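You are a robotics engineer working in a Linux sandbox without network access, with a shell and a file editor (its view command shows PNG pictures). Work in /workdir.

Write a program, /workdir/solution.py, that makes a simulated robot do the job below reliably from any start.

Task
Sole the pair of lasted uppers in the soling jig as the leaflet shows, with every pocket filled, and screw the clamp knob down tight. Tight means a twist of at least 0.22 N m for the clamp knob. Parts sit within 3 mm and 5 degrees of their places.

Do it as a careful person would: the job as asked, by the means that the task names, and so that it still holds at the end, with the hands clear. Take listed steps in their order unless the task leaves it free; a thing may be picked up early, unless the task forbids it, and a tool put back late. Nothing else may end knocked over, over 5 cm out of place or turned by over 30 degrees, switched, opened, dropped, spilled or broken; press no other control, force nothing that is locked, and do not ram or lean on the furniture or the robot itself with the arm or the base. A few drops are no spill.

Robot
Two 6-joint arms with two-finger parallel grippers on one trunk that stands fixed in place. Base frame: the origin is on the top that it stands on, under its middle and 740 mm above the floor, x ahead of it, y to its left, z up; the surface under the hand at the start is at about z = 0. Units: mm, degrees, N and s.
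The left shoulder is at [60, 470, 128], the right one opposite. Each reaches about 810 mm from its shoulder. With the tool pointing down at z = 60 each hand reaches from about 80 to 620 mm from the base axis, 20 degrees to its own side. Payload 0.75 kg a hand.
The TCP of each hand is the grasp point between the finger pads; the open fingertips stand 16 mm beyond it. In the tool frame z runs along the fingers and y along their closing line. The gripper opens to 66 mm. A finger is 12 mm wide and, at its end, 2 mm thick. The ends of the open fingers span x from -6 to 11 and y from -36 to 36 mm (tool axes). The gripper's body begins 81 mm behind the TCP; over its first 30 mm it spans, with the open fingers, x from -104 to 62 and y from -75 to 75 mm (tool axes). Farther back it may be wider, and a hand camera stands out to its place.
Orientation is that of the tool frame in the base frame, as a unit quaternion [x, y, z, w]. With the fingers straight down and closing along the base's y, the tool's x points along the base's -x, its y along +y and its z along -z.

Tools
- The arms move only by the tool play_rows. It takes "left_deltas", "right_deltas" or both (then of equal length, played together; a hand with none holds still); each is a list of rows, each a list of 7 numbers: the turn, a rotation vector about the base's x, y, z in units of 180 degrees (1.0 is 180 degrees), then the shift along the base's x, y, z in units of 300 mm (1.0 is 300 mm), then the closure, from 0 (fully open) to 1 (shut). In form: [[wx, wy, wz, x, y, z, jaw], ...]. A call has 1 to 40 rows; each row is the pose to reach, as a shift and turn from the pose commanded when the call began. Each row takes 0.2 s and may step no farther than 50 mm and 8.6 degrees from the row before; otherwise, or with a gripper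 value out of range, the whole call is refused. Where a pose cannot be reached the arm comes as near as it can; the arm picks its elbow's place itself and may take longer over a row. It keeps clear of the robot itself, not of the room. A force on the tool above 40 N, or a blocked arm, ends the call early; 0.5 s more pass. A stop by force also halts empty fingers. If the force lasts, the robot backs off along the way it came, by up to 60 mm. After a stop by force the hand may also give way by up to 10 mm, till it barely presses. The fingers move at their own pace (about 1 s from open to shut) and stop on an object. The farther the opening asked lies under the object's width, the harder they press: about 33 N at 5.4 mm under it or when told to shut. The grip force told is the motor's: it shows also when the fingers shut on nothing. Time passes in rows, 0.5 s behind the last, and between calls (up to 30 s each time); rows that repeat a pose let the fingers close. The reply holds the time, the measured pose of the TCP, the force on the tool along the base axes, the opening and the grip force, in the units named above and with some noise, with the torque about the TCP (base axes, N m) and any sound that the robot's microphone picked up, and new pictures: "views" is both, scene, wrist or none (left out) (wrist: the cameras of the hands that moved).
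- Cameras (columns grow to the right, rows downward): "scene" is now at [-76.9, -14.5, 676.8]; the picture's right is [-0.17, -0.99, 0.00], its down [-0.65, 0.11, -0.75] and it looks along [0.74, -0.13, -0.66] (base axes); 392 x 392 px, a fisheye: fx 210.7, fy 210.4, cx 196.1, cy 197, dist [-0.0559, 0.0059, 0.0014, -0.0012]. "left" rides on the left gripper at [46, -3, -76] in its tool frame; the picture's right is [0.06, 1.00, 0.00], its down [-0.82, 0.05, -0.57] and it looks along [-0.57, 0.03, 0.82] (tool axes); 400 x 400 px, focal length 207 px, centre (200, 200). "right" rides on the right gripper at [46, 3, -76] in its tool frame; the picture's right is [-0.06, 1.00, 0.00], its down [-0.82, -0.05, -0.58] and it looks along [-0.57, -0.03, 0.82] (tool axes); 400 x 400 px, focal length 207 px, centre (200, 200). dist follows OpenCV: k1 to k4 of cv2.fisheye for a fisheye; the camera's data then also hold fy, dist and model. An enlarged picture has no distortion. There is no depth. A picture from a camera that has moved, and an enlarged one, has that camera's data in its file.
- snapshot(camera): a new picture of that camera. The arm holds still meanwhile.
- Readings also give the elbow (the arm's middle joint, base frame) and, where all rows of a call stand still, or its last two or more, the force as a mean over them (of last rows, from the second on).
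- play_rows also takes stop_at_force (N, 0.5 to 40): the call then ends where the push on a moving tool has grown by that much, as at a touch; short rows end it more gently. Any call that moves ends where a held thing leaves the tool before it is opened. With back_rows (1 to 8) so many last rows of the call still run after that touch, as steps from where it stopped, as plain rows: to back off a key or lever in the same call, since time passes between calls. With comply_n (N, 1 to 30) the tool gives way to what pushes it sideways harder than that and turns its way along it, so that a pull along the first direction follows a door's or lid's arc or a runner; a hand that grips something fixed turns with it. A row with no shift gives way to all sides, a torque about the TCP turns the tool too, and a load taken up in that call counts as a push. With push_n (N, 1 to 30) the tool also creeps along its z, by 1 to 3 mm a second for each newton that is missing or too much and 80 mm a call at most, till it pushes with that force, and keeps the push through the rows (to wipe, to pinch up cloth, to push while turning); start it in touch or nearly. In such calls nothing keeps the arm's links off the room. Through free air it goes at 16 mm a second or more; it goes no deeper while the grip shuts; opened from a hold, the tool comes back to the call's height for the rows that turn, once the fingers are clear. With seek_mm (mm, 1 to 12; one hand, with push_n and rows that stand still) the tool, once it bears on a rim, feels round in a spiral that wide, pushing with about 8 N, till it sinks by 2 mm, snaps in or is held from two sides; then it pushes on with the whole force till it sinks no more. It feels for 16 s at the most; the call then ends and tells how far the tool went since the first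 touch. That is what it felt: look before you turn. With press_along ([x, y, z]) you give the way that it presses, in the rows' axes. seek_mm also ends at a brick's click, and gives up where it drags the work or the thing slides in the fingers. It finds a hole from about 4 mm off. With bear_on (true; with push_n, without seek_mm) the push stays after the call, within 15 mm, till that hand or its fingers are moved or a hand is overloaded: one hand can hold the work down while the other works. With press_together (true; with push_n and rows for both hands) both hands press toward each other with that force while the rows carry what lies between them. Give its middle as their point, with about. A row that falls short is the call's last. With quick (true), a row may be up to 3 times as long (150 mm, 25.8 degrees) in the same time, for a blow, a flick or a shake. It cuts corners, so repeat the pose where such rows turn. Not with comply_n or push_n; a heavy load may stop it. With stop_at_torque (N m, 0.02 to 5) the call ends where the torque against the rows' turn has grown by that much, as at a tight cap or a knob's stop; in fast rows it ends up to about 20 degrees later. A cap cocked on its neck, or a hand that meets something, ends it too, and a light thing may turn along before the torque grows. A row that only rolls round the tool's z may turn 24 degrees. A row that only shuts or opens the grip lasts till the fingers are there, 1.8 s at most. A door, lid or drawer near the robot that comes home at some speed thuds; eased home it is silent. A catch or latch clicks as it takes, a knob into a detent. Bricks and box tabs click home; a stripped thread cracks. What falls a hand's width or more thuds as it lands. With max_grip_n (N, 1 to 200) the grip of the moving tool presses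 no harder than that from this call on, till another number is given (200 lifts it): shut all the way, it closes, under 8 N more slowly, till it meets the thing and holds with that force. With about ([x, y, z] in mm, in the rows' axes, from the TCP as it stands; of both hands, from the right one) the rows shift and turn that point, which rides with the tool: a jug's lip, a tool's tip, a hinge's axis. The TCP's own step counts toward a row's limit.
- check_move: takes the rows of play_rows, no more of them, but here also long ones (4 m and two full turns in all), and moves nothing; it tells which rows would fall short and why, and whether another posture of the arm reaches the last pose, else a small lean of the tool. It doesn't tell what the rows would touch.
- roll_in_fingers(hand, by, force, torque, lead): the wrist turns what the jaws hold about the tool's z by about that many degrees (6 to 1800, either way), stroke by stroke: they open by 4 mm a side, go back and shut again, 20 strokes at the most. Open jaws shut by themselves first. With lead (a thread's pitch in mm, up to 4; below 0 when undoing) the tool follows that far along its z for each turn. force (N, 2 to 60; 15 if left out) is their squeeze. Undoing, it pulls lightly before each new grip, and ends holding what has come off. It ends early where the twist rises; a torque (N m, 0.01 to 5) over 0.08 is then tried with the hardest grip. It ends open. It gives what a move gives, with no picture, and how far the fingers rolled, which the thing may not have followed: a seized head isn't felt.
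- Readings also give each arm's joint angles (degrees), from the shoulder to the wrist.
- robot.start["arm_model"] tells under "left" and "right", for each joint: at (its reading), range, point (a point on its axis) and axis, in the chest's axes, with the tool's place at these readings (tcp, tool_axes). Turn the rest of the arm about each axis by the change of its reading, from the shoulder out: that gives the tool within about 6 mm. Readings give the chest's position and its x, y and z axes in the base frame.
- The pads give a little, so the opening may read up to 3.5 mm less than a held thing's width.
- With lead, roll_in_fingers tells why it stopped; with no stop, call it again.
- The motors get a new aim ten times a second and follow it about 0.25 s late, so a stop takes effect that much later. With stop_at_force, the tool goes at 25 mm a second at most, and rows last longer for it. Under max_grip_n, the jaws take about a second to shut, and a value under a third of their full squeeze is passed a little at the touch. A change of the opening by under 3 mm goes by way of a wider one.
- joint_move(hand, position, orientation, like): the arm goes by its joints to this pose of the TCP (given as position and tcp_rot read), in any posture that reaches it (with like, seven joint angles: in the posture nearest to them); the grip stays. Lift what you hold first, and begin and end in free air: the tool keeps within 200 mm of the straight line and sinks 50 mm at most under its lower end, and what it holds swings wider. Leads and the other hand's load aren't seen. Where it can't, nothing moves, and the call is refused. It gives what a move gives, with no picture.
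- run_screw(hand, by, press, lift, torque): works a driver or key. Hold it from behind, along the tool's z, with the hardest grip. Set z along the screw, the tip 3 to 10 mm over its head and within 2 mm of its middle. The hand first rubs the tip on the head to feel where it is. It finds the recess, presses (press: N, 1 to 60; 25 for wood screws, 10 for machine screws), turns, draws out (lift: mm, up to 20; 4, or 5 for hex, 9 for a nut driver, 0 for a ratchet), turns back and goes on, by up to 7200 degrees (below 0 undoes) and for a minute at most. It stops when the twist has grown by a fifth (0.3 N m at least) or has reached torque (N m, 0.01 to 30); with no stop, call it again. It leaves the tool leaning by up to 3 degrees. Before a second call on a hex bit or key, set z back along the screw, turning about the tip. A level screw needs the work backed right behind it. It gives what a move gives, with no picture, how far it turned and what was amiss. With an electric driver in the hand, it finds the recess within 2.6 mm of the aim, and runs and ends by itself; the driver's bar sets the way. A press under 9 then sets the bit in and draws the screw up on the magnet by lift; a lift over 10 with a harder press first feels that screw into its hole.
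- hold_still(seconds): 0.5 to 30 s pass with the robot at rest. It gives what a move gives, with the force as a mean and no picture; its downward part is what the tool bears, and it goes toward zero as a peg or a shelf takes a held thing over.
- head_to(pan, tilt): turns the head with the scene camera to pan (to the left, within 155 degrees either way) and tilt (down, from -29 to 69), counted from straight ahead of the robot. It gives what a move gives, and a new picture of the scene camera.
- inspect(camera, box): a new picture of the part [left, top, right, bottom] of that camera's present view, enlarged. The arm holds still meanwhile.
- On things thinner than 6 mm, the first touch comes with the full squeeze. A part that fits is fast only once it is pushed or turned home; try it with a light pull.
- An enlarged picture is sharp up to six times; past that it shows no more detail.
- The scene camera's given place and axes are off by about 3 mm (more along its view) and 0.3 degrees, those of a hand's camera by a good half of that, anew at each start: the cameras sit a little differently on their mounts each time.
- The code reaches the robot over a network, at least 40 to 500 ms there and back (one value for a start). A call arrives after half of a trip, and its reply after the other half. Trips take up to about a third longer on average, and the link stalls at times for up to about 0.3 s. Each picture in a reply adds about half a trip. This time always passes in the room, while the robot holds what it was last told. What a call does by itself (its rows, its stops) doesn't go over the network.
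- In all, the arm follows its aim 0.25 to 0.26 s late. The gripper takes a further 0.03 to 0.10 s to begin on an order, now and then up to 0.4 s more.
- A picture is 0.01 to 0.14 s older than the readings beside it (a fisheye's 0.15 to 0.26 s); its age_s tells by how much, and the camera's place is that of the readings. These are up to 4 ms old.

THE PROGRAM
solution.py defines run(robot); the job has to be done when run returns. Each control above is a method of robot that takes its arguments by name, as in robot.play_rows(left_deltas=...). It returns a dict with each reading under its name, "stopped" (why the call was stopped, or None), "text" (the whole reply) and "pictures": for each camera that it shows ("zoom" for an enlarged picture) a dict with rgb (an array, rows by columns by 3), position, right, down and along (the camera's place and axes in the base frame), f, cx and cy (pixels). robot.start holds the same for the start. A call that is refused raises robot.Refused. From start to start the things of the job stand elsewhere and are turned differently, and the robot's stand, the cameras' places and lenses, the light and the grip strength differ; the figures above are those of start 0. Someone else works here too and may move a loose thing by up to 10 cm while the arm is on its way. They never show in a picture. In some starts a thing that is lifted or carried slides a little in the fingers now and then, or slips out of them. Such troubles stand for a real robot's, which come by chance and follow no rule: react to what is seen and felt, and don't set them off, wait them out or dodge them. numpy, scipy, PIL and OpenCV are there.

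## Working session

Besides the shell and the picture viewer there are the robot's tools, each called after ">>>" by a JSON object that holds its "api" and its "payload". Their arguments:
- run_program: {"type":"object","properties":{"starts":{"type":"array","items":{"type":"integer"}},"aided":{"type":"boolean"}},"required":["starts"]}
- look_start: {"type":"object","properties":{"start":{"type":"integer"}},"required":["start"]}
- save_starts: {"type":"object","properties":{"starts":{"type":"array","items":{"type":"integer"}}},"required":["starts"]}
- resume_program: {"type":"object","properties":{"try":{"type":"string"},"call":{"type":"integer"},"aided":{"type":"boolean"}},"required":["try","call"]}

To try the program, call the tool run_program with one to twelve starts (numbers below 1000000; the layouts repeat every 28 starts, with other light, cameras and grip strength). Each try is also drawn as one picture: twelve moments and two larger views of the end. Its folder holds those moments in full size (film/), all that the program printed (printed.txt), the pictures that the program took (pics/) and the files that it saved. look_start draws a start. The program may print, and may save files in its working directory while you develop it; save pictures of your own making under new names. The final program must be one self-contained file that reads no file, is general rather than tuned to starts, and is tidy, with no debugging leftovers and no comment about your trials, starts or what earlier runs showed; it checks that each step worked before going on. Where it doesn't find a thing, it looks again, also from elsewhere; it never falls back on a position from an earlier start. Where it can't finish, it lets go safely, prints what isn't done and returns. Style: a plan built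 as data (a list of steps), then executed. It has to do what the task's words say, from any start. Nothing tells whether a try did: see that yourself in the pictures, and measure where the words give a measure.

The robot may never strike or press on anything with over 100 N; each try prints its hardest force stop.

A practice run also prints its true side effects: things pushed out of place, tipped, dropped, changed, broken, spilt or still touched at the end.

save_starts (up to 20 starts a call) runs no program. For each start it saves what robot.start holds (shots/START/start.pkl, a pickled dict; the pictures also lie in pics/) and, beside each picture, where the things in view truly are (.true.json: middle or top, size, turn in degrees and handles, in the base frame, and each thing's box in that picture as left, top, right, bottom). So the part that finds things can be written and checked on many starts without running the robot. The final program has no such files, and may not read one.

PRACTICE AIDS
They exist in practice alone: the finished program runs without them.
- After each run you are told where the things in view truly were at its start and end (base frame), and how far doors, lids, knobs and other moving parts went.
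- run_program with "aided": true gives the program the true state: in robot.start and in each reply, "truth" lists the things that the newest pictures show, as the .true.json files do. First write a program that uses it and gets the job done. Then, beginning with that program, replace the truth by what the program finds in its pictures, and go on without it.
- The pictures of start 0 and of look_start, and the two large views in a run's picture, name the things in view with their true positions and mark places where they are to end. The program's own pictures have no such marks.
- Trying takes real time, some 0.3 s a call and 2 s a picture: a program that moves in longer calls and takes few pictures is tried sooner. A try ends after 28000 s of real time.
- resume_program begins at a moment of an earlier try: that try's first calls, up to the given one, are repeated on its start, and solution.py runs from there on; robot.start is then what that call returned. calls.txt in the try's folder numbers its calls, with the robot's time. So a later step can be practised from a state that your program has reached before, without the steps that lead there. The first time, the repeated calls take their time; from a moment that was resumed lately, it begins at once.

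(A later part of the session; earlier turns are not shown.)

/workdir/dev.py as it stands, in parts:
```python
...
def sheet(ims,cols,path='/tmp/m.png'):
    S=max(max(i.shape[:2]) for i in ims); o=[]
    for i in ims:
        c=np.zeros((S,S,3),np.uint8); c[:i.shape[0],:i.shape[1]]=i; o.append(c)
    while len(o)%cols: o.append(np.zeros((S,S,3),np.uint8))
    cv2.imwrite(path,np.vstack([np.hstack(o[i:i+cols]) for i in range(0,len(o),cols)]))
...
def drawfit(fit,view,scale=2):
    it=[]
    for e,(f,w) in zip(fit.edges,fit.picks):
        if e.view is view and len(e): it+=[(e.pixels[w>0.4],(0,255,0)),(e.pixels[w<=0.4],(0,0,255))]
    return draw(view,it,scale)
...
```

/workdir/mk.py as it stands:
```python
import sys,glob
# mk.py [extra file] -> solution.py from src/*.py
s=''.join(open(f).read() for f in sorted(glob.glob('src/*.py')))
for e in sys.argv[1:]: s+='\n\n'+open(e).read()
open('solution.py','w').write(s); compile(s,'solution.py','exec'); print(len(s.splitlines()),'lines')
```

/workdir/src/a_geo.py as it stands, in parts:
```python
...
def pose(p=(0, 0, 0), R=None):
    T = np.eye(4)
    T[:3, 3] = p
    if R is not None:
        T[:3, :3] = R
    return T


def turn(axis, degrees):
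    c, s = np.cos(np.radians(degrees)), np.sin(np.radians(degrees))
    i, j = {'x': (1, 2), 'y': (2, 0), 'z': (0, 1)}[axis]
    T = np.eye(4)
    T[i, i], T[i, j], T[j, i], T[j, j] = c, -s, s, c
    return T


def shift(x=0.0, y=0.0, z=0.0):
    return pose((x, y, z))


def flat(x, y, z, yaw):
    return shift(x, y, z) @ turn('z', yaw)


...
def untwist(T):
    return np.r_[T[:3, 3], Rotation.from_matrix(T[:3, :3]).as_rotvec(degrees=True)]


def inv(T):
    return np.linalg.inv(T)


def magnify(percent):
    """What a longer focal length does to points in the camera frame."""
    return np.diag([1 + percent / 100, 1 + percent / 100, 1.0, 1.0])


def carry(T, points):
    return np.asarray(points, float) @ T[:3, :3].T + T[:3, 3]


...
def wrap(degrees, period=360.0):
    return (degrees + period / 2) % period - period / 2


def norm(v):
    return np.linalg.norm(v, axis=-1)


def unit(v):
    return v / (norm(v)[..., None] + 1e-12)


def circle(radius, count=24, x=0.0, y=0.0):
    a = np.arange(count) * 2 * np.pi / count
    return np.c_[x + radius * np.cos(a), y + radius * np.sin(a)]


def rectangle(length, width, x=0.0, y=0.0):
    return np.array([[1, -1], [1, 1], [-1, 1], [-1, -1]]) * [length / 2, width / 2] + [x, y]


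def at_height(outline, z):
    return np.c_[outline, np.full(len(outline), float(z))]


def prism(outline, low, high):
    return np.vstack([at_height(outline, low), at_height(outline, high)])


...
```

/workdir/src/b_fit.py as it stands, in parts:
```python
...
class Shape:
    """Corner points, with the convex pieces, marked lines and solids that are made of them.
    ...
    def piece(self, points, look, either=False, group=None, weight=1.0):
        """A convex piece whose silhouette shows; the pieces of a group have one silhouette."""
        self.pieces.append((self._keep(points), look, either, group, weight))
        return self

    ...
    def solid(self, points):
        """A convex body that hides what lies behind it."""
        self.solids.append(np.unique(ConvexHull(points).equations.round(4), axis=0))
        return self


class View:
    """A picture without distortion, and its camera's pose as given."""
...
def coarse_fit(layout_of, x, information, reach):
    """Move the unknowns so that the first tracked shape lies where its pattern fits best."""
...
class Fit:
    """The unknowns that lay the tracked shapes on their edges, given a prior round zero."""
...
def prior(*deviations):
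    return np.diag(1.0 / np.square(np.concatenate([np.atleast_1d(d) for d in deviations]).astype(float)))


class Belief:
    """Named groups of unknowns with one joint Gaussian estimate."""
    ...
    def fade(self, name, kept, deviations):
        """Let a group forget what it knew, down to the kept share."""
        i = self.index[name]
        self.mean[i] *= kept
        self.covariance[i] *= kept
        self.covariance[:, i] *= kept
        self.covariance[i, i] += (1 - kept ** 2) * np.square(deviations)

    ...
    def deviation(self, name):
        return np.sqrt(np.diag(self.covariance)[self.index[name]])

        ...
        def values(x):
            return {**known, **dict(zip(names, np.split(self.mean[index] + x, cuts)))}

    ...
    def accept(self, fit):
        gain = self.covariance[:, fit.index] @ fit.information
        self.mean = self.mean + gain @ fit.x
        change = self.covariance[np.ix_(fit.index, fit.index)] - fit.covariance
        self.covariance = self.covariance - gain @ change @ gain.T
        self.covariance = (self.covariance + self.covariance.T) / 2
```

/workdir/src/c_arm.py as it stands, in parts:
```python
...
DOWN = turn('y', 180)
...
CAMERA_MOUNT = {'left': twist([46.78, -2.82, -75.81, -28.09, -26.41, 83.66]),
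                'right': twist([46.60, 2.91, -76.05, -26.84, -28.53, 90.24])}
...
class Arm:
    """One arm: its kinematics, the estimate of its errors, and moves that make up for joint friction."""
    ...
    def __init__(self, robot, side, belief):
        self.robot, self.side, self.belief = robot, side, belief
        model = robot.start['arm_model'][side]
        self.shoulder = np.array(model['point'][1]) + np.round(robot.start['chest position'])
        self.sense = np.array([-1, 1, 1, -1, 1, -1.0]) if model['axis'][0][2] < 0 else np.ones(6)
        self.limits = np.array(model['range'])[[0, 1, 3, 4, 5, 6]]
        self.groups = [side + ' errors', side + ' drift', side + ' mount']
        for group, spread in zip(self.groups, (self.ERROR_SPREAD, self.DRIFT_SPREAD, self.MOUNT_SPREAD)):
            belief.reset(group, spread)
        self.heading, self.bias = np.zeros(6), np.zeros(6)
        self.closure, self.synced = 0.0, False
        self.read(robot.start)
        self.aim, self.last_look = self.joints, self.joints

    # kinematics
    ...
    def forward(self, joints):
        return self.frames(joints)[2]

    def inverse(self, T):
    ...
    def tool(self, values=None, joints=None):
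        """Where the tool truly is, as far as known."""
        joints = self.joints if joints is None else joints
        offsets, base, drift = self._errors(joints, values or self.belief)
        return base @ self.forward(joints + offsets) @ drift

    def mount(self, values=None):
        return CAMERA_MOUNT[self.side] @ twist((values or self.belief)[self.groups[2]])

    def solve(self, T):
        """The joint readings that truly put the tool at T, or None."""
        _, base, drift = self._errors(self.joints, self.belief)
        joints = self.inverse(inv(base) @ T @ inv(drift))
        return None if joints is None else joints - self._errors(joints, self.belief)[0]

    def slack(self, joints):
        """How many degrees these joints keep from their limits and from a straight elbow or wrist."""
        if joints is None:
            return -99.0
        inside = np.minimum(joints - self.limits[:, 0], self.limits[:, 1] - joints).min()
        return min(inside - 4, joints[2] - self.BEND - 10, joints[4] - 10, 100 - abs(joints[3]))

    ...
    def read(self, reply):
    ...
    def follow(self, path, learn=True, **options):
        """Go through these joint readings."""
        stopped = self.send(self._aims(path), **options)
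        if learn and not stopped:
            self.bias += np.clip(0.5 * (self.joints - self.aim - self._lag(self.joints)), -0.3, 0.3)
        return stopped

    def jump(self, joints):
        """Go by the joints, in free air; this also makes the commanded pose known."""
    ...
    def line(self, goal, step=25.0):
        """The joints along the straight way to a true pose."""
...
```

>>> {"api": "run_program", "payload": {"starts": [5,12]}}

```text
start 5: the program ran to its end; ended at 157 s after 124 calls; force stops 0; side effects: none; picture: runs/010_start5/film.png
truly, at the start (base frame, mm): left outsole middle [432.0, 189.0, 5.0], turned 2.0 degrees; left midsole middle [448.0, 334.0, 11.0], turned -3.0 degrees; lasted left upper middle [502.0, 467.0, 41.0], turned 148.0 degrees; cushion pad middle [273.0, -79.0, 5.0], turned 105.0 degrees; cushion pad middle [296.0, 247.0, 5.0], turned 27.0 degrees; cushion pad middle [321.0, 157.0, 5.0], turned -59.0 degrees; heel light middle [266.0, 137.0, 5.0], turned 117.0 degrees; arch shank middle [352.0, 399.0, 5.0], turned 174.0 degrees; press cap middle [267.0, 345.0, 9.0], turned 155.0 degrees; right outsole middle [412.0, -210.0, 5.0], turned -178.0 degrees; right midsole middle [574.0, -318.0, 11.0], turned 17.0 degrees; lasted right upper middle [423.0, -505.0, 41.0], turned -45.0 degrees; cushion pad middle [251.0, -137.0, 5.0], turned 81.0 degrees; cushion pad middle [224.0, -242.0, 5.0], turned -35.0 degrees; heel light middle [179.0, -344.0, 5.0], turned 28.0 degrees; press cap middle [155.0, -60.0, 9.0], turned -33.0 degrees
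truly, at the end (base frame, mm): left outsole middle [432.0, 189.0, 5.0], turned 2.0 degrees; left midsole middle [448.0, 334.0, 11.0], turned -3.0 degrees; lasted left upper middle [502.0, 467.0, 41.0], turned 148.0 degrees; cushion pad middle [273.0, -79.0, 5.0], turned 105.0 degrees; cushion pad middle [296.0, 247.0, 5.0], turned 27.0 degrees; cushion pad middle [321.0, 157.0, 5.0], turned -59.0 degrees; heel light middle [266.0, 137.0, 5.0], turned 117.0 degrees; arch shank middle [352.0, 399.0, 5.0], turned 174.0 degrees; press cap middle [267.0, 345.0, 9.0], turned 155.0 degrees; right outsole middle [412.0, -210.0, 5.0], turned -178.0 degrees; right midsole middle [574.0, -318.0, 11.0], turned 17.0 degrees; lasted right upper middle [423.0, -505.0, 41.0], turned -45.0 degrees; cushion pad middle [251.0, -137.0, 5.0], turned 81.0 degrees; cushion pad middle [224.0, -242.0, 5.0], turned -35.0 degrees; cushion pad middle [392.0, -345.0, 5.0], turned 133.0 degrees; heel light middle [179.0, -344.0, 5.0], turned 28.0 degrees

start 12: the program ran to its end; ended at 157 s after 124 calls; force stops 0; side effects: none; picture: runs/010_start12/film.png
truly, at the start (base frame, mm): left outsole middle [422.0, 166.0, 5.0], turned -6.0 degrees; left midsole middle [161.0, 279.0, 11.0], turned -90.0 degrees; lasted left upper middle [498.0, 326.0, 41.0], turned 57.0 degrees; cushion pad middle [332.0, 256.0, 5.0], turned 36.0 degrees; cushion pad middle [374.0, 353.0, 5.0], turned 122.0 degrees; cushion pad middle [243.0, 29.0, 5.0], turned 176.0 degrees; heel light middle [395.0, 246.0, 5.0], turned 160.0 degrees; arch shank middle [292.0, 192.0, 5.0], turned -127.0 degrees; press cap middle [246.0, 263.0, 9.0], turned 108.0 degrees; right outsole middle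 [399.0, -200.0, 5.0], turned 3.0 degrees; right midsole middle [415.0, -298.0, 11.0], turned -7.0 degrees; lasted right upper middle [342.0, -488.0, 41.0], turned 76.0 degrees; cushion pad middle [306.0, -373.0, 5.0], turned 123.0 degrees; cushion pad middle [215.0, -343.0, 5.0], turned -29.0 degrees; heel light middle [273.0, -203.0, 5.0], turned 178.0 degrees; press cap middle [115.0, 92.0, 9.0], turned 122.0 degrees
truly, at the end (base frame, mm): left outsole middle [422.0, 166.0, 5.0], turned -6.0 degrees; left midsole middle [161.0, 279.0, 11.0], turned -90.0 degrees; lasted left upper middle [498.0, 326.0, 41.0], turned 57.0 degrees; cushion pad middle [332.0, 256.0, 5.0], turned 36.0 degrees; cushion pad middle [374.0, 353.0, 5.0], turned 122.0 degrees; cushion pad middle [243.0, 29.0, 5.0], turned 176.0 degrees; heel light middle [395.0, 246.0, 5.0], turned 160.0 degrees; arch shank middle [292.0, 192.0, 5.0], turned -127.0 degrees; press cap middle [246.0, 263.0, 9.0], turned 108.0 degrees; right outsole middle [399.0, -200.0, 5.0], turned 3.0 degrees; right midsole middle [415.0, -298.0, 11.0], turned -7.0 degrees; lasted right upper middle [342.0, -488.0, 41.0], turned 76.0 degrees; cushion pad middle [306.0, -373.0, 5.0], turned 123.0 degrees; cushion pad middle [177.0, -403.0, 5.0], turned -77.0 degrees; cushion pad middle [215.0, -343.0, 5.0], turned -29.0 degrees; heel light middle [273.0, -203.0, 5.0], turned 178.0 degrees
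```

```bash
cd /workdir && cat > a.py <<'E'
import pickle,numpy as np,glob,sys
np.set_printoptions(precision=2,suppress=True,linewidth=200)
L=sum([pickle.load(open(f,'rb')) for f in glob.glob(f'runs/{sys.argv[1]}_*/log.pkl')],[])
for t in sorted({l[1] for l in L}):
    E=np.array([l[6] for l in L if l[1]==t]); Q=np.array([l[4]-l[3] for l in L if l[1]==t]); h=np.hypot(E[:,0],E[:,1])
    print('%-8s'%t,'h med %.2f max %.2f'%(np.median(h),h.max()),'z %.1f+-%.1f'%(E[:,2].mean(),E[:,2].std()),Q.mean(0),Q.std(0))
for l in L[19::30]: print(l[0],l[7])
E
python a.py 010
```

```text
down0    h med 0.87 max 1.59 z 0.5+-1.3 [ 0.03  0.05 -0.18  0.02  0.09  0.04] [0.05 0.21 0.26 0.12 0.2  0.18]
down1    h med 0.83 max 1.84 z 1.2+-1.2 [ 0.04  0.02 -0.27  0.02  0.22  0.01] [0.07 0.19 0.35 0.1  0.22 0.18]
down3_0  h med 0.66 max 1.44 z 0.4+-1.7 [ 0.01 -0.06  0.02  0.   -0.09 -0.07] [0.07 0.15 0.28 0.1  0.31 0.13]
down3_1  h med 1.04 max 1.32 z 0.4+-1.5 [-0.04  0.06 -0.18  0.04  0.1   0.02] [0.07 0.19 0.37 0.1  0.22 0.09]
down8_0  h med 0.72 max 1.55 z -0.7+-1.5 [ 0.01  0.04  0.06  0.04 -0.11 -0.06] [0.05 0.18 0.3  0.13 0.2  0.09]
down8_1  h med 0.79 max 1.65 z 0.3+-1.6 [-0.02 -0.02 -0.02 -0.03  0.03  0.05] [0.08 0.17 0.27 0.11 0.18 0.12]
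far      h med 1.34 max 3.06 z -0.8+-1.5 [ 0.02 -0.28  0.64 -0.01 -0.3   0.02] [0.16 0.37 0.65 0.08 0.43 0.18]
fix00    h med 0.88 max 1.59 z 0.1+-1.1 [ 0.03  0.05 -0.11 -0.03  0.01 -0.02] [0.08 0.14 0.21 0.09 0.15 0.14]
fix01    h med 0.58 max 1.31 z 0.1+-1.2 [ 0.01 -0.06  0.09  0.01 -0.11 -0.03] [0.06 0.18 0.28 0.09 0.27 0.19]
fix10    h med 0.83 max 1.19 z -0.1+-0.9 [ 0.02  0.02 -0.01 -0.03 -0.02 -0.03] [0.05 0.1  0.18 0.09 0.1  0.12]
fix11    h med 0.81 max 1.62 z 0.3+-1.2 [-0.01 -0.02 -0.04 -0.    0.08  0.04] [0.08 0.25 0.26 0.08 0.19 0.12]
fix20    h med 0.61 max 1.04 z 0.3+-0.9 [ 0.02 -0.04  0.    0.02  0.01  0.03] [0.06 0.1  0.16 0.11 0.12 0.09]
fix21    h med 0.76 max 1.72 z 0.4+-1.0 [-0.01 -0.03 -0.04 -0.04 -0.    0.03] [0.09 0.2  0.22 0.08 0.21 0.11]
fix30    h med 0.72 max 1.42 z 0.3+-0.7 [ 0.01 -0.06  0.05 -0.01 -0.01 -0.02] [0.06 0.13 0.18 0.11 0.18 0.21]
fix31    h med 0.56 max 1.37 z 0.1+-0.8 [ 0.    0.03 -0.06 -0.01 -0.   -0.02] [0.07 0.17 0.21 0.09 0.15 0.16]
near0    h med 1.44 max 2.32 z -0.2+-1.7 [-0.05  0.25 -0.38  0.02  0.32 -0.08] [0.16 0.27 0.47 0.09 0.35 0.11]
near1    h med 1.39 max 2.55 z 0.5+-1.5 [-0.05  0.19 -0.41  0.01  0.29  0.13] [0.11 0.33 0.52 0.12 0.33 0.19]
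up10     h med 0.80 max 1.51 z -2.0+-1.4 [ 0.01  0.05  0.3  -0.01 -0.17 -0.02] [0.05 0.19 0.24 0.11 0.21 0.12]
left [-0.2  -0.12 -0.16  0.04  0.14  0.01]
left [ 0.16  0.35 -0.54 -0.12  0.22 -0.03]
right [-0.12  0.12 -0.24  0.02  0.13  0.04]
right [ 0.14 -0.03  0.07 -0.01 -0.   -0.3 ]
left [-0.25  0.12 -0.03  0.04  0.06  0.09]
left [ 0.23 -0.04  0.39  0.07 -0.5   0.01]
right [-0.15 -0.01  0.06  0.03 -0.14 -0.01]
right [ 0.09 -0.03  0.08  0.19 -0.11  0.05]
```

```bash
cd /workdir && sed -n '36,200p' runs/007_start0/solution.py; cat m_jig3.py | head -30; python - <<'E'
import pickle,numpy as np
th=pickle.load(open('armobs.pkl','rb'))[0]; print(np.round(th[:13],2))
s=pickle.load(open('shots/0/start.pkl','rb')); print({k:(v if not hasattr(v,'shape') else v.shape) for k,v in s['pictures']['scene'].items()})
import json
for i in range(20):
    s=pickle.load(open(f'shots/{i}/start.pkl','rb')); print(i,s['head pan, tilt'],np.round(s['left_position']),np.round(s['right_position']),np.round(s['pictures']['scene']['position']),s['chest position'])
E
```

```text
import numpy as np
from scipy.spatial.transform import Rotation as Rot
def rx(a): c,s=np.cos(a),np.sin(a); return np.array([[1,0,0],[0,c,-s],[0,s,c]])
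def ry(a): c,s=np.cos(a),np.sin(a); return np.array([[c,0,s],[0,1,0],[-s,0,c]])
def rz(a): c,s=np.cos(a),np.sin(a); return np.array([[c,-s,0],[s,c,0],[0,0,1]])
L1=np.hypot(300,59.55); A1=np.arctan2(59.55,300); L2=300.; L3=199.8
SH={'left':np.array([60,470,128.]),'right':np.array([60,-470,128.])}
SG={'left':np.array([-1,1,1,-1,1,-1.]),'right':np.ones(6)}
def fk(h,qd,full=False):
    q=np.radians(qd)*SG[h]
    R1=rz(q[0]); e=SH[h]+R1@ry(q[1]+A1)@[0,0,L1]; R3=R1@ry(q[1]+q[2]); w=e+R3@[0,0,L2]
    R=R3@rz(q[3])@ry(q[4])@rz(q[5]); p=w+R@[0,0,L3]
    return (p,R,e,w) if full else (p,R)
def ik(h,p,R):
    w=p-R[:,2]*L3-SH[h]; q1=np.arctan2(w[1],w[0]); r=np.hypot(w[0],w[1]); d=np.linalg.norm(w)
    if d>L1+L2: return None
    a=np.arccos((L1**2+d*d-L2**2)/(2*L1*d)); b=np.arccos((L2**2+d*d-L1**2)/(2*L2*d)); t=np.arctan2(r,w[2])
    q2=t-a-A1; q3=t+b-q2
    M=(rz(q1)@ry(q2+q3)).T@R
    q5=np.arccos(np.clip(M[2,2],-1,1)); q4=np.arctan2(M[1,2],M[0,2]); q6=np.arctan2(M[2,1],-M[2,0])
    return np.degrees([q1,q2,q3,q4,q5,q6])*SG[h]
def rd(l,h): return np.array(l[h+'_position']),Rot.from_quat(l[h+'_tcp_rot']).as_matrix(),np.array(l[h+'_joint angles'])[[0,1,3,4,5,6]]
CAM={'left':np.array([46,-3,-76.]),'right':np.array([46,3,-76.])}
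def run(robot):
    x=X(robot); rng=np.random.default_rng(1)
    x.jm('left',[200,470,300],DOWN); x.jm('right',[200,-470,300],DOWN)
    r=x.rec('head',robot.head_to(pan=0,tilt=57)); c=r['pictures']['scene']
    u,v=proj(c,[380,0,10])[0]
    x.zoom('scene',[u-55,v-55,u+55,v+55],tag='jig')
    z=x.last['pictures']['zoom']; im=z['rgb'].astype(int)
    m=(im[...,2]-im[...,0]>60)&(im[...,2]-im[...,1]>30); vv,uu=np.nonzero(m)
    d=np.c_[(uu-z['cx'])/z['f'],(vv-z['cy'])/z['f'],np.ones(len(uu))]@np.array([z['right'],z['down'],z['along']])
    P=z['position']+d*((14-z['position'][2])/d[:,2])[:,None]; J=np.median(P,0); J[0]=np.percentile(P[:,0],[10,90]).mean(); J[1]=np.percentile(P[:,1],[10,90]).mean(); print(J)
    u,v=proj(c,J)[0]; x.zoom('scene',[u-42,v-42,u+42,v+42],tag='jig')
    for h,sg in(('left',1),('right',-1)):
        poses=[]
        while len(poses)<22:
            T=J+[*rng.uniform(-40,40,2),0]; dist=rng.uniform(280,420)
            R=Rx(rng.uniform(-30,30))@Ry(rng.uniform(-30,30))@Rz(rng.uniform(-180,180))@DOWN
            a=np.radians(rng.uniform(3,20)); b=np.radians(rng.uniform(-15,15)); d=R@np.array([-np.sin(a),np.sin(b),np.cos(a)])
            p=T-d*dist-R@CAM[h]; q=ik(h,p,R)
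            if q is None or p[2]<235 or p[0]>430 or p[0]<200 or q[2]<35 or q[4]>120 or q[4]<25 or abs(q[3])>70 or abs(q[5])>165: continue
            poses.append((q[5],p,R,q))
        poses.sort(key=lambda a:a[0])
        for i,(_,p,R,q) in enumerate(poses):
            try: x.jm(h,p,R)
            except robot.Refused as e: print(e); continue
            x.snap(h,tag='cal_'+h)
            if i%5==0:
                for s in (1,-1):
                    p2,R2=fk(h,q+s*np.array([2,-4,4,4,4,4])); x.mv(h,p2,R2); x.mv(h,p,R,hold=1,views='wrist',tag='cal_'+h)
        x.jm(h,[200,470*sg,300],DOWN)
    x.save()
exec(open('m_jig.py').read().split("if __name__")[0])
import kin
th,obs=pickle.load(open('jigobs2.pkl','rb')); Ls={s:pickle.load(open(f'runs/007_start{s}/log.pkl','rb')) for s in(0,5,12)}
obs=[o for o in obs if o['h']!='scene']
for o in obs:
    o['v']=View(Ls[o['s']][o['i']]['pictures'][o['h']]); o['layout']=mkobs(o['v'],o['W'],o['h']); o['info']=prior([20]*3,[10]*3,.001)
    o['x'][2]-=o['x'][6]/100*o['W'][2,3]; o['x'][6]=0
th,sd=bundle(build,th,th,ths,obs,reaches=(3,2,2))
g,mids,L,R=parse(th); print({k:round(float(a),2) for k,a in g.items()})
S=build(th); out=[]
for o in obs:
    f=Fit(lambda x:o['layout'](x,S),o['x'],o['info'],(2,))
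    L=Ls[o['s']]; h=o['h']
    G=twist(np.mean([untwist(inv(reading(l,h))@View(l['pictures'][h]).given) for l in L if l['tag']=='cal_'+h and h+'_position' in l],0))
    T=o['v'].given@inv(G); q=kin.ik(h,T[:3,3],T[:3,:3])
    prev=[l for l in L[:o['i']] if h+'_position' in l]; qp=kin.rd(prev[-1 if h+'_position' in L[o['i']] else -2],h)[2]
    out.append(dict(s=o['s'],h=h,q=q,qp=qp,G=G,CJ=twist(f.x[:6])@o['W'],H=f.evidence[:6,:6],Jw=o['Jw'],rep=h+'_position' in L[o['i']],cmd=L[o['i']]['cmd'][h]))
pickle.dump((th,out),open('armobs.pkl','wb'))
for o in out[:32]:
    T=pose(*kin.fk(o['h'],o['q'])); Tt=o['Jw']@inv(o['CJ'])@inv(o['G'])
    print(int(o['rep']),o['q'].round(0),Tt[:3,3]-T[:3,3],untwist(Tt@inv(T))[3:])
[207.72 248.12  93.99 114.     4.83   1.5  -41.39   0.     3.79 149.7
   5.86   8.32   1.7 ]
{'position': (3,), 'right': (3,), 'down': (3,), 'along': (3,), 'f': 210.7, 'cx': 196.1, 'cy': 197.0, 'fy': 210.4, 'dist': (4,), 'model': 'fisheye', 'age_s': 0.206, 'rgb': (392, 392, 3)}
0 [-9.9, 41.0] [283. 214. 309.] [281. -73. 281.] [-77. -14. 677.] [0.1, -0.1, 128.0]
1 [3.9, 61.7] [268. 113. 305.] [ 324. -145.  282.] [-96.   4. 650.] [-0.1, 0.1, 127.9]
2 [-2.3, 68.8] [282.  69. 280.] [ 300. -187.  282.] [-104.   -2.  642.] [-0.1, -0.2, 128.0]
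3 [10.9, 68.8] [309. 174. 282.] [ 270. -104.  281.] [-105.   10.  642.] [-0.0, 0.1, 128.0]
4 [-13.0, 61.9] [312. 169. 281.] [276. -89. 281.] [-97. -14. 649.] [-0.0, -0.0, 128.1]
5 [-1.5, 56.4] [302. 186. 310.] [276. -92. 281.] [-89.  -2. 656.] [-0.1, 0.2, 128.0]
6 [-3.8, 68.8] [269. 109. 307.] [ 306. -180.  282.] [-104.   -4.  642.] [-0.0, -0.1, 128.0]
7 [-0.4, 68.8] [312. 168. 281.] [284. -58. 280.] [-104.   -0.  642.] [0.1, 0.1, 128.1]
8 [-5.5, 64.7] [292. 201. 282.] [287. -42. 280.] [-99.  -6. 646.] [0.0, -0.1, 128.0]
9 [1.6, 68.8] [288.  40. 281.] [ 289. -206.  282.] [-104.    2.  642.] [0.1, 0.0, 128.0]
10 [6.9, 61.5] [313. 166. 282.] [ 270. -107.  314.] [-96.   8. 650.] [-0.1, -0.1, 127.9]
11 [-8.5, 67.2] [327. 138. 281.] [ 311. -169.  282.] [-103.   -9.  644.] [0.1, 0.1, 128.0]
12 [-24.4, 50.5] [276.  90. 281.] [ 328. -133.  281.] [-90. -32. 663.] [0.1, 0.0, 127.9]
13 [14.1, 68.8] [280.  75. 301.] [ 289. -205.  282.] [-106.   14.  642.] [-0.0, 0.1, 128.0]
14 [-14.9, 60.0] [288. 206. 318.] [277. -89. 282.] [-96. -17. 652.] [0.0, -0.1, 127.9]
15 [10.0, 55.8] [283.  65. 281.] [ 299. -189.  282.] [-90.  12. 657.] [-0.1, 0.3, 128.1]
16 [4.9, 57.7] [310. 173. 282.] [281. -74. 280.] [-91.   6. 654.] [-0.0, -0.1, 128.1]
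17 [0.3, 48.1] [309. 283. 283.] [ 300. -470.  326.] [-81.   0. 667.] [0.1, -0.0, 128.0]
18 [10.1, 47.5] [258. 134. 318.] [ 326. -138.  281.] [-82.  14. 668.] [-0.0, 0.1, 127.9]
19 [-12.8, 58.8] [304. 181. 282.] [277. -86. 281.] [-94. -15. 653.] [0.1, -0.1, 128.0]
```

```bash
cd /workdir && python - <<'E'
s=open('src/a_geo.py').read()
a=s.index("def magnify"); b=s.index("def carry")
open('src/a_geo.py','w').write(s[:a]+s[b:])
s=open('src/c_arm.py').read()
s=s.replace("""        self.aim, self.last_look = self.joints, self.joints
""","""        self.aim = self.last_look = self.joints
        self.told_mount = inv(self.forward(self.joints)) @ View(robot.start['pictures'][side]).given
""")
s+='''
    def go(self, goal, step=25.0, **options):
        return self.follow(self.line(goal, step), **options)

    def settle(self, goal, across=0.6, upright=1.5, tries=6):
        """Creep toward a true pose till the tool is that near to it."""
        for _ in range(tries):
            miss = self.tool()[:3, 3] - goal[:3, 3]
            if norm(miss[:2]) <= across and abs(miss[2]) <= upright:
                break
            self.go(goal, 4.0)

    # pictures

    def view(self, box=None):
        """A picture of the hand's camera, or an enlarged part of it, with the joints and the gap that go with it."""
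        if box is None:
            view = View(self.robot.snapshot(camera=self.side)['pictures'][self.side])
        else:
            view = View(self.robot.inspect(camera=self.side, box=[int(v) for v in box])['pictures']['zoom'])
        view.joints, view.gap = self.inverse(view.given @ inv(self.told_mount)), self.gap
        view.joints = self.joints + wrap(view.joints - self.joints)
        kept = np.exp(-norm(view.joints - self.last_look) / 40)
        self.belief.fade(self.groups[1], kept, self.DRIFT_SPREAD)
        self.last_look = view.joints
        return view

    def camera(self, view, values=None):
        return self.tool(values, view.joints) @ self.mount(values)
'''
open('src/c_arm.py','w').write(s)
E
cat > src/d_shapes.py <<'E'


# ---------------------------------------------------------------- what the fingers and the jig look like

DARK, BRIGHT = (1 / 3, 1 / 3, 1 / 3), (-1 / 3, -1 / 3, -1 / 3)
BLUE = (1.0, 0.2, -0.3)

FINGER_EDGE = np.array([[14.04, 14.82, -12], [8.41, 0.48, 17.67], [-1.23, -0.07, 16.27], [-21.52, 5.53, -40]])
FINGER_BLADE = np.array([[8.4, 0.3, 17.7], [-1.3, 0, 16.3], [8.4, 2, 17.7], [-1.3, 2, 16.3],
                         [-26, 6, -52], [-26, 26, -52], [18, 4, -37], [18, 24, -37]])
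FINGER_ROOT = np.array([[x, y, z] for x, z in ((18, -37), (27, -43), (29, -54), (18, -80), (-26, -52), (-22, -80))
                        for y in (4.5, 27)])
FINGERS = {side: Shape(2.5).line((FINGER_EDGE * [1, side, 1])[::side], DARK, closed=False)
           .solid(FINGER_BLADE * [1, side, 1]).solid(FINGER_ROOT * [1, side, 1]) for side in (-1, 1)}

PLATE_TOP = 10.0
STUD_X, STUD_RADIUS, STUD_TOP = -41.4, 3.8, 149.7
HEEL_ARC = np.array([[-59.6, 86.0], [-66.8, 83.5], [-75.2, 78.0], [-80.9, 69.5], [-82.0, 62.2],
                     [-80.8, 54.8], [-76.1, 47.2], [-67.9, 41.4], [-59.8, 38.2]])
TOE_ARC = np.array([[58.6, 26.8], [68.4, 29.1], [77.0, 33.8], [83.0, 40.3], [86.2, 47.8], [86.7, 55.4],
                    [85.9, 62.2], [82.3, 69.7], [75.5, 77.0], [69.1, 81.3], [61.2, 85.4]])
JIG_LETTERS = ([[10.9, 69.5], [-10.7, 69.4], [-11.1, 53.2], [-7.3, 53.4], [-7.3, 65.1], [10.9, 65.1]],
               [[9.2, -54.2], [-9.0, -54.1], [-9.3, -57.9], [-2.1, -57.9], [-2.7, -62.8], [-9.0, -66.8], [-10.5, -72.5],
                [-2.0, -66.5], [1.0, -69.5], [4.6, -70.3], [7.8, -68.7], [9.6, -64.5]])


def mirrored(outline):
    return (outline * [1, -1])[::-1]


def jig_shapes():
    arcs, plate, stud = Shape(), Shape(), Shape()
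    for middle in (HEEL_ARC, TOE_ARC, mirrored(HEEL_ARC), mirrored(TOE_ARC)):
        along = unit(np.gradient(middle, axis=0))
        out = np.c_[along[:, 1], -along[:, 0]]
        for k in range(len(middle) - 1):
            m, n = middle[k:k + 2], out[k:k + 2]
            arcs.piece(np.vstack([prism(m + 4.16 * n, PLATE_TOP, PLATE_TOP + 5.86), prism(m - 4.16 * n, PLATE_TOP, PLATE_TOP + 4.16),
                                  at_height(m - 2.46 * n, PLATE_TOP + 5.86)]), BLUE, group='arcs')
    plate.line(at_height(rectangle(207.7, 248.1), PLATE_TOP), DARK, True, 0.5)
    for x, y in rectangle(188, 228):
        plate.piece(prism(circle(4.83, 6, x, y), PLATE_TOP, PLATE_TOP + 1.5), DARK)
    for letter in JIG_LETTERS:
        plate.line(at_height(letter, PLATE_TOP), DARK)
    rod = prism(circle(STUD_RADIUS, 16, STUD_X), PLATE_TOP, STUD_TOP)
    return [arcs, plate, stud.piece(rod, DARK, True).solid(rod)]


JIG = jig_shapes()
E
cat > t_cal.py <<'E'
def fisheye_pixels(c, points):
    q = carry(inv(View(c).given), np.atleast_2d(points))
    K = np.array([[c['f'], 0, c['cx']], [0, c['fy'], c['cy']], [0, 0, 1.0]])
    return cv2.fisheye.projectPoints(q[None], np.zeros(3), np.zeros(3), K, np.array(c['dist'], float))[0][0]

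def looking_at(arm, point, distance, R, ahead=12.0):
    R = R[:3, :3]
    ray = R @ [-np.sin(np.radians(ahead)), 0, np.cos(np.radians(ahead))]
    return pose(np.array(point) - distance * ray - R @ CAMERA_MOUNT[arm.side][:3, 3], R)

def hand_layout(arm, view, values):
    back = inv(arm.mount(values))
    return [(view, FINGERS[s], back @ shift(y=s * view.gap / 2), True) for s in (-1, 1)]

def find_jig(robot):
    c = robot.head_to(pan=0, tilt=57)['pictures']['scene']
    u, v = fisheye_pixels(c, [390, 0, 10])[0]
    view = View(robot.inspect(camera='scene', box=[int(k) for k in (u - 55, v - 55, u + 55, v + 55)])['pictures']['zoom'])
    lay = lambda x: [(view, s, inv(view.given) @ flat(390 + x[0], x[1], 0, x[2]), True) for s in JIG]
    x, _ = max((coarse_fit(lay, np.array([0, 0, a], float), prior(80, 80, .01), 90) for a in (-8, -4, 0, 4, 8)), key=lambda r: r[1])
    fit = Fit(lay, x, prior(80, 80, 10), (8, 4, 2))
    print('jig', fit.x, fit.scores)
    return flat(390 + fit.x[0], fit.x[1], 0, fit.x[2])

def calibrate(arm, jig, keep):
    sg = 1 if arm.side == 'left' else -1
    b = arm.belief
    for k, (yaw, lean, lean_azimuth, distance) in enumerate([(0, 10, 0, 360), (0, 25, -60, 330), (80, 15, -100, 350), (60, 20, 20, 330), (-70, 10, -40, 350), (-130, 22, -30, 320), (-150, 15, -90, 340), (-50, 25, -120, 330)]):
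        R = turn('z', sg * lean_azimuth) @ turn('y', -lean) @ turn('z', sg * (yaw - lean_azimuth)) @ DOWN
        T = looking_at(arm, carry(jig, [0, sg * 10, 10]), distance, R)
        q = arm.solve(T)
        if arm.slack(q) < 0: print('skip', k); continue
        arm.jump(q); arm.read(arm.robot.hold_still(seconds=0.5)); view = arm.view()
        def lay(values):
            C = inv(arm.camera(view, values)) @ jig
            return [(view, s, C, True) for s in JIG] + hand_layout(arm, view, values)
        if k == 0:
            fit = b.fit(arm.groups[2:], lambda values: hand_layout(arm, view, values), (8, 4, 2)); b.accept(fit)
            fits = []
            for roll in (-4, 0, 4):
                b.mean[b.index[arm.groups[0]][5]] = roll
                fits.append((b.fit(arm.groups, lay, (10, 5, 3, 2), 36), roll))
            fit, roll = max(fits, key=lambda f: np.dot(f[0].scores, f[0].counts)); b.mean[b.index[arm.groups[0]][5]] = roll
        else:
            fit = b.fit(arm.groups, lay, (10, 5, 3, 2), 24)
        before = arm.tool(); b.accept(fit)
        print(arm.side, k, T[:3, 3].round(), np.round(fit.scores, 2), fit.counts, round(fit.surprise, 1), untwist(inv(before) @ arm.tool()).round(1))
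        keep.append((arm.side, view))
    print(b[arm.groups[0]], b[arm.groups[2]], b.deviation(arm.groups[0]))
E
cat > t_col.py <<'E'
def run(robot):
    import pickle
    np.set_printoptions(precision=2,suppress=True,linewidth=200)
    b=Belief(); arms={s:Arm(robot,s,b) for s in('left','right')}; SG={'left':1,'right':-1}; truth={}
    def park(a): a.jump(a.solve(shift(200,SG[a.side]*470,300)@DOWN))
    for a in arms.values(): park(a)
    jig=find_jig(robot); keep=[]; data=[]
    for a in arms.values(): calibrate(a,jig,keep); park(a)
    for pan in(-40,40):
        for t in robot.head_to(pan=pan,tilt=50)['truth']: truth[t['name'],tuple(t['centre'])]=t
    done=set(); rng=np.random.default_rng(0)
    for t in sorted(truth.values(),key=lambda t:t['centre'][1]):
        P=np.array(t['centre']); a=arms['left' if P[1]>0 else 'right']
        if t['name'] in done or 'leaflet' in t['name'] or not 230<norm(P[:2]-a.shoulder[:2])<560: continue
        done.add(t['name']); size=max(t['size']); n=0
        for k in range(400):
            az=n*97+rng.uniform(-25,25)*(1+k/30); lean=[0,25,45,55,35,50][n]*(1-k/600)
            dist=(250 if size>100 else 190)+lean+40*('upper' in t['name'])
            R=turn('z',az)@turn('y',-lean)@turn('z',rng.uniform(-180,180))@DOWN
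            T=looking_at(a,P,dist,R,0); q=a.solve(T)
            pts=carry(T,[[x,y,z] for x in(-104,62) for y in(-75,75) for z in(-80,-135)]+[[0,y,17] for y in(-36,36)])
            if a.slack(q)<5 or pts[:,2].min()<(100 if size>100 else 95) or pts[:,0].max()>500 and np.abs(pts[:,1]).min()<330 or norm(pts[:,:2]-carry(jig,[STUD_X,0,0])[:2]).min()<110 or norm(pts[:,:2]).min()<120: continue
            up=a.solve(shift(z=70)@T)
            if a.slack(up)<0: continue
            a.jump(up); a.go(T); a.read(robot.hold_still(seconds=1))
            v0=None
            c=inv(a.tool()@a.mount()); p=carry(c,[P])[0]; u=200+207*p[:2]/p[2]; w=min(207*(size/2+12)/p[2]*1.15,190); w=max(w,36); u=np.clip(u,w,400-w)
            v=a.view([u[0]-w,u[1]-w,u[0]+w,u[1]+w]); v.rgb=v.rgb.astype(np.uint8)
            data.append(dict(t=t,view=v.__dict__,cam=a.camera(v),mount=a.mount(),side=a.side))
            a.go(shift(z=70)@T); n+=1
            if n==6: break
        print(t['name'],n)
    for a in arms.values(): park(a)
    pickle.dump(dict(data=data,jig=jig,belief=b.__dict__),open('log.pkl','wb'))
E
python mk.py t_cal.py t_col.py
```

```text
737 lines
```

>>> {"api": "run_program", "payload": {"starts": [0,5], "aided": true}}

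```text
start 0: the program ran to its end; ended at 488 s after 319 calls; force stops 0; side effects: none; picture: runs/011_start0/film.png
truly, at the start (base frame, mm): left outsole middle [169.0, 303.0, 5.0], turned -84.0 degrees; left midsole middle [506.0, 463.0, 11.0], turned 36.0 degrees; lasted left upper middle [311.0, 294.0, 41.0], turned 77.0 degrees; cushion pad middle [191.0, -60.0, 5.0], turned -138.0 degrees; cushion pad middle [321.0, 474.0, 5.0], turned -79.0 degrees; heel light middle [445.0, 204.0, 5.0], turned 13.0 degrees; arch shank middle [292.0, 429.0, 5.0], turned 92.0 degrees; press cap middle [174.0, 69.0, 9.0], turned -106.0 degrees; right outsole middle [348.0, -154.0, 5.0], turned 8.0 degrees; right midsole middle [381.0, -260.0, 11.0], turned 15.0 degrees; lasted right upper middle [319.0, -397.0, 41.0], turned -4.0 degrees; cushion pad middle [232.0, -40.0, 5.0], turned -152.0 degrees; cushion pad middle [250.0, -296.0, 5.0], turned 46.0 degrees; heel light middle [233.0, -208.0, 5.0], turned 122.0 degrees; arch shank middle [271.0, -474.0, 5.0], turned -98.0 degrees; press cap middle [125.0, -168.0, 9.0], turned 60.0 degrees
truly, at the end (base frame, mm): left outsole middle [169.0, 303.0, 5.0], turned -84.0 degrees; left midsole middle [506.0, 463.0, 11.0], turned 36.0 degrees; lasted left upper middle [311.0, 294.0, 41.0], turned 77.0 degrees; cushion pad middle [191.0, -60.0, 5.0], turned -138.0 degrees; heel light middle [445.0, 204.0, 5.0], turned 13.0 degrees; press cap middle [174.0, 69.0, 9.0], turned -106.0 degrees; right outsole middle [348.0, -154.0, 5.0], turned 8.0 degrees; right midsole middle [381.0, -260.0, 11.0], turned 15.0 degrees; lasted right upper middle [319.0, -397.0, 41.0], turned -4.0 degrees; cushion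 pad middle [232.0, -40.0, 5.0], turned -152.0 degrees; cushion pad middle [250.0, -296.0, 5.0], turned 46.0 degrees; cushion pad middle [91.0, -254.0, 5.0], turned 68.0 degrees; heel light middle [233.0, -208.0, 5.0], turned 122.0 degrees; arch shank middle [271.0, -474.0, 5.0], turned -98.0 degrees; press cap middle [125.0, -168.0, 9.0], turned 60.0 degrees; press bar middle [575.0, -226.0, 6.0], turned -160.0 degrees
jig [-31.6   34.72   0.04] [0.8759767531197186, 0.7577339270391037, 0.9266811192466705]
left 0 [283.  48. 277.] [0.93 0.87 0.86 0.84 0.93] [135, 195, 28, 66, 64] 2.8 [-4.8  7.  -5.6 -4.4 -1.6 -1.6]
left 1 [285. 137. 228.] [0.91 0.87 0.89 0.62 0.93] [144, 193, 46, 65, 64] 4.1 [ 2.1  5.3 -1.5 -0.2 -0.1 -0.2]
left 2 [363.  88. 274.] [0.94 0.89 0.7  0.41 0.96] [148, 166, 19, 65, 63] 6.0 [-0.2 -2.5 -2.2  0.4 -0.3  0. ]
left 3 [267.  -1. 236.] [0.89 0.9  0.76 0.49 0.75] [143, 164, 41, 65, 63] 2.8 [ 1.  -0.2 -0.3  0.   0.1 -0.3]
left 4 [317. 100. 269.] [0.91 0.81 0.94 0.89 0.94] [138, 162, 31, 65, 63] 3.4 [ 1.3  0.1 -0.1  0.   0.2 -0. ]
left 5 [296. 103. 232.] [0.88 0.75 0.88 0.89 0.93] [139, 183, 35, 65, 63] 4.2 [ 1.9 -0.6  0.   0.1 -0.1  0.1]
left 6 [381. 120. 256.] [0.92 0.9  0.92 0.89 0.91] [137, 170, 35, 65, 63] 3.8 [ 1.9  0.  -0.7 -0.1  0.1  0. ]
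left 7 [398. 153. 230.] [0.92 0.92 0.91 0.89 0.93] [133, 169, 45, 65, 63] 1.4 [-0.   0.6 -0.4  0.1 -0.   0.1]
[-0.1   0.83  0.33 -3.54  2.07  1.02 -1.86 -2.54 13.5   0.33 -0.07  0.   -0.05  0.05  1.27  1.15] [ 3.56 -3.17  4.88  0.46 -1.25  0.82] [0.34 0.42 0.34 0.08 0.14 0.2  1.63 1.16 1.16 0.28 0.2  0.29 0.03 0.06 0.27 0.25]
skip 0
right 1 [285. -67. 228.] [0.89 0.96 0.74 1.   0.98] [145, 197, 46, 58, 59] 1.2 [-0.6  0.6  4.4  1.4 -0.5 -0.1]
skip 2
skip 3
right 4 [317. -30. 269.] [0.92 0.87 0.83 0.98 0.87] [133, 157, 30, 58, 59] 1.0 [-0.1  0.3 -1.4 -0.1  0.  -0. ]
right 5 [296. -33. 232.] [0.88 0.92 0.74 0.83 1.  ] [137, 176, 34, 58, 59] 1.0 [-0.4  0.4 -0.1  0.1 -0.1  0. ]
right 6 [381. -51. 255.] [0.94 0.89 0.88 0.99 0.92] [126, 164, 34, 58, 59] 1.0 [-0.4  0.5  0.1  0.  -0.  -0.1]
right 7 [398. -83. 229.] [0.88 0.8  0.84 0.94 0.84] [128, 168, 44, 58, 59] 1.3 [-0.2  0.3  0.7  0.1  0.  -0. ]
[ 0.7  -0.15 -0.22 -1.37  1.24  1.19  4.01  4.21 -3.72 -0.16  0.03  0.03 -0.   -0.   -0.02  0.09] [ 0.35 -0.58 -0.24 -0.18 -0.16  0.04] [0.42 0.51 0.41 0.14 0.19 0.34 2.41 2.13 1.62 0.33 0.25 0.29 0.03 0.06 0.29 0.34]
lasted right upper 6
cushion pad 6
right midsole 6
heel light 6
press cap 6
right outsole 6
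lasted left upper 6
arch shank 6
left midsole 6

start 5: the program ran to its end; ended at 444 s after 307 calls; force stops 0; side effects: none; picture: runs/011_start5/film.png
truly, at the start (base frame, mm): left outsole middle [432.0, 189.0, 5.0], turned 2.0 degrees; left midsole middle [448.0, 334.0, 11.0], turned -3.0 degrees; lasted left upper middle [502.0, 467.0, 41.0], turned 148.0 degrees; cushion pad middle [273.0, -79.0, 5.0], turned 105.0 degrees; cushion pad middle [296.0, 247.0, 5.0], turned 27.0 degrees; cushion pad middle [321.0, 157.0, 5.0], turned -59.0 degrees; heel light middle [266.0, 137.0, 5.0], turned 117.0 degrees; arch shank middle [352.0, 399.0, 5.0], turned 174.0 degrees; press cap middle [267.0, 345.0, 9.0], turned 155.0 degrees; right outsole middle [412.0, -210.0, 5.0], turned -178.0 degrees; right midsole middle [574.0, -318.0, 11.0], turned 17.0 degrees; lasted right upper middle [423.0, -505.0, 41.0], turned -45.0 degrees; cushion pad middle [251.0, -137.0, 5.0], turned 81.0 degrees; cushion pad middle [224.0, -242.0, 5.0], turned -35.0 degrees; heel light middle [179.0, -344.0, 5.0], turned 28.0 degrees; press cap middle [155.0, -60.0, 9.0], turned -33.0 degrees
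truly, at the end (base frame, mm): left outsole middle [432.0, 189.0, 5.0], turned 2.0 degrees; left midsole middle [448.0, 334.0, 11.0], turned -3.0 degrees; lasted left upper middle [502.0, 467.0, 41.0], turned 148.0 degrees; cushion pad middle [273.0, -79.0, 5.0], turned 105.0 degrees; press cap middle [267.0, 345.0, 9.0], turned 155.0 degrees; right outsole middle [412.0, -210.0, 5.0], turned -178.0 degrees; right midsole middle [574.0, -318.0, 11.0], turned 17.0 degrees; lasted right upper middle [423.0, -505.0, 41.0], turned -45.0 degrees; cushion pad middle [251.0, -137.0, 5.0], turned 81.0 degrees; cushion pad middle [224.0, -242.0, 5.0], turned -35.0 degrees; cushion pad middle [392.0, -345.0, 5.0], turned 133.0 degrees; heel light middle [179.0, -344.0, 5.0], turned 28.0 degrees; arch shank middle [435.0, -353.0, 5.0], turned 105.0 degrees; press cap middle [155.0, -60.0, 9.0], turned -33.0 degrees; press bar middle [584.0, -464.0, 6.0], turned 122.0 degrees; clamp knob middle [94.0, -280.0, 9.0], turned -130.0 degrees
jig [ 18.05 -21.06  -0.26] [0.9131701093746597, 0.7403555813634215, 0.8683357138811226]
skip 0
left 1 [335.  81. 228.] [0.9  0.78 0.87 0.98 0.98] [149, 196, 46, 63, 62] 2.1 [ 4.2 -6.9 -0.2  1.4 -1.9  2.2]
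skip 2
skip 3
left 4 [367.  44. 269.] [0.92 0.74 0.91 1.   0.94] [132, 158, 30, 63, 62] 1.3 [ 1.5  0.4 -0.3  0.1  0.   0. ]
left 5 [346.  47. 232.] [0.92 0.74 0.93 0.99 0.99] [146, 176, 34, 63, 62] 2.5 [ 1.3 -0.5 -0.1  0.1  0.   0.1]
skip 6
left 7 [448.  97. 230.] [0.91 0.79 0.91 0.95 0.98] [135, 165, 45, 63, 62] 2.2 [ 0.3  1.1  0.6 -0.3  0.1 -0.1]
[ 0.22 -0.18 -0.27 -1.09 -1.98 -1.63 -9.65 -1.06 -2.09  0.09  0.33 -0.01 -0.01  0.01  0.16 -0.08] [-1.05  0.4   4.38  0.02  0.01  0.02] [0.42 0.53 0.37 0.16 0.22 0.35 2.42 2.33 1.99 0.33 0.28 0.29 0.03 0.06 0.28 0.35]
skip 0
right 1 [ 334. -123.  228.] [0.91 0.9  0.86 1.   0.99] [136, 188, 44, 58, 59] 2.5 [ 4.8  5.2 -2.6 -2.6 -0.6  6.5]
skip 2
skip 3
right 4 [367. -86. 269.] [0.94 0.86 0.89 0.96 0.99] [131, 154, 30, 58, 59] 1.0 [ 0.5 -0.6  0.1 -0.2  0.1 -0.1]
right 5 [346. -89. 232.] [0.9  0.88 0.81 0.83 1.  ] [141, 175, 34, 58, 59] 1.0 [ 0.4 -0.4  0.  -0.  -0.  -0. ]
right 6 [ 430. -107.  255.] [0.94 0.92 0.91 0.96 0.98] [118, 162, 34, 58, 59] 1.4 [0.6 0.3 0.7 0.  0.1 0.1]
right 7 [ 448. -139.  229.] [0.9  0.85 0.87 0.92 0.81] [132, 166, 44, 58, 59] 0.6 [ 0.2 -0.1  0.2  0.  -0.  -0.1]
[ -0.8   -0.37  -0.05   1.48  -2.11   4.86 -11.46   0.64  -1.67  -0.     0.3   -0.03   0.01  -0.     0.07  -0.02] [ 1.07  1.48  0.6  -0.08 -0.14  0.08] [0.41 0.53 0.39 0.15 0.2  0.33 2.1  2.32 1.73 0.31 0.29 0.29 0.03 0.06 0.29 0.31]
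lasted right upper 6
arch shank 6
cushion pad 6
right midsole 0
right outsole 6
heel light 6
left outsole 6
left midsole 6
press cap 6
lasted left upper 6
```

```bash
cd /workdir && ls runs/011_start0/pics | head -20; cat > a.py <<'E'
exec(open('dev.py').read()); exec(open('t_cal.py').read())
import PIL.Image
def loadview(p):
    c=json.load(open(p+'.json')); c['rgb']=np.array(PIL.Image.open(p+'.png').convert('RGB')); return View(c)
class R: start=pickle.load(open('shots/0/start.pkl','rb'))
ims=[]
for p in sorted(glob.glob('runs/011_start0/pics/*_left.png'))[:6]:
    b=Belief(); arm=Arm(R,'left',b); v=loadview(p[:-4]); v.gap=65.9
    fit=b.fit(arm.groups[2:],lambda values:hand_layout(arm,v,values),(8,4,2)); print(p,fit.x,fit.scores); ims.append(drawfit(fit,v,1.3))
sheet(ims,3)
E
python a.py
```

```text
000_left.json
000_left.png
000_right.json
000_right.png
000_scene.json
000_scene.png
003_scene.json
003_scene.png
004_zoom.json
004_zoom.png
007_left.json
007_left.png
011_left.json
011_left.png
015_left.json
015_left.png
018_left.json
018_left.png
022_left.json
022_left.png
runs/011_start0/pics/000_left.png [ 2.14 -3.6   4.93  0.16 -0.42  0.65] [0.6320905089669104, 0.9048451475935162]
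runs/011_start0/pics/007_left.png [ 2.2  -3.71  5.04  0.14 -0.46  0.68] [0.7643525249134667, 0.8866526116735871]
runs/011_start0/pics/011_left.png [-1.37 -1.1  -4.71  0.02 -0.03 -0.09] [0.9937333370501247, 1.0]
runs/011_start0/pics/015_left.png [-1.4  -1.06 -4.72  0.04 -0.03 -0.12] [0.9816066755626525, 0.9910211895824294]
runs/011_start0/pics/018_left.png [-1.35 -1.04 -4.74  0.04 -0.04 -0.09] [0.9942095172921487, 0.8717115258250003]
runs/011_start0/pics/022_left.png [ 2.2  -3.78  5.16  0.12 -0.46  0.66] [0.794041536126967, 0.8610374143137149]
```

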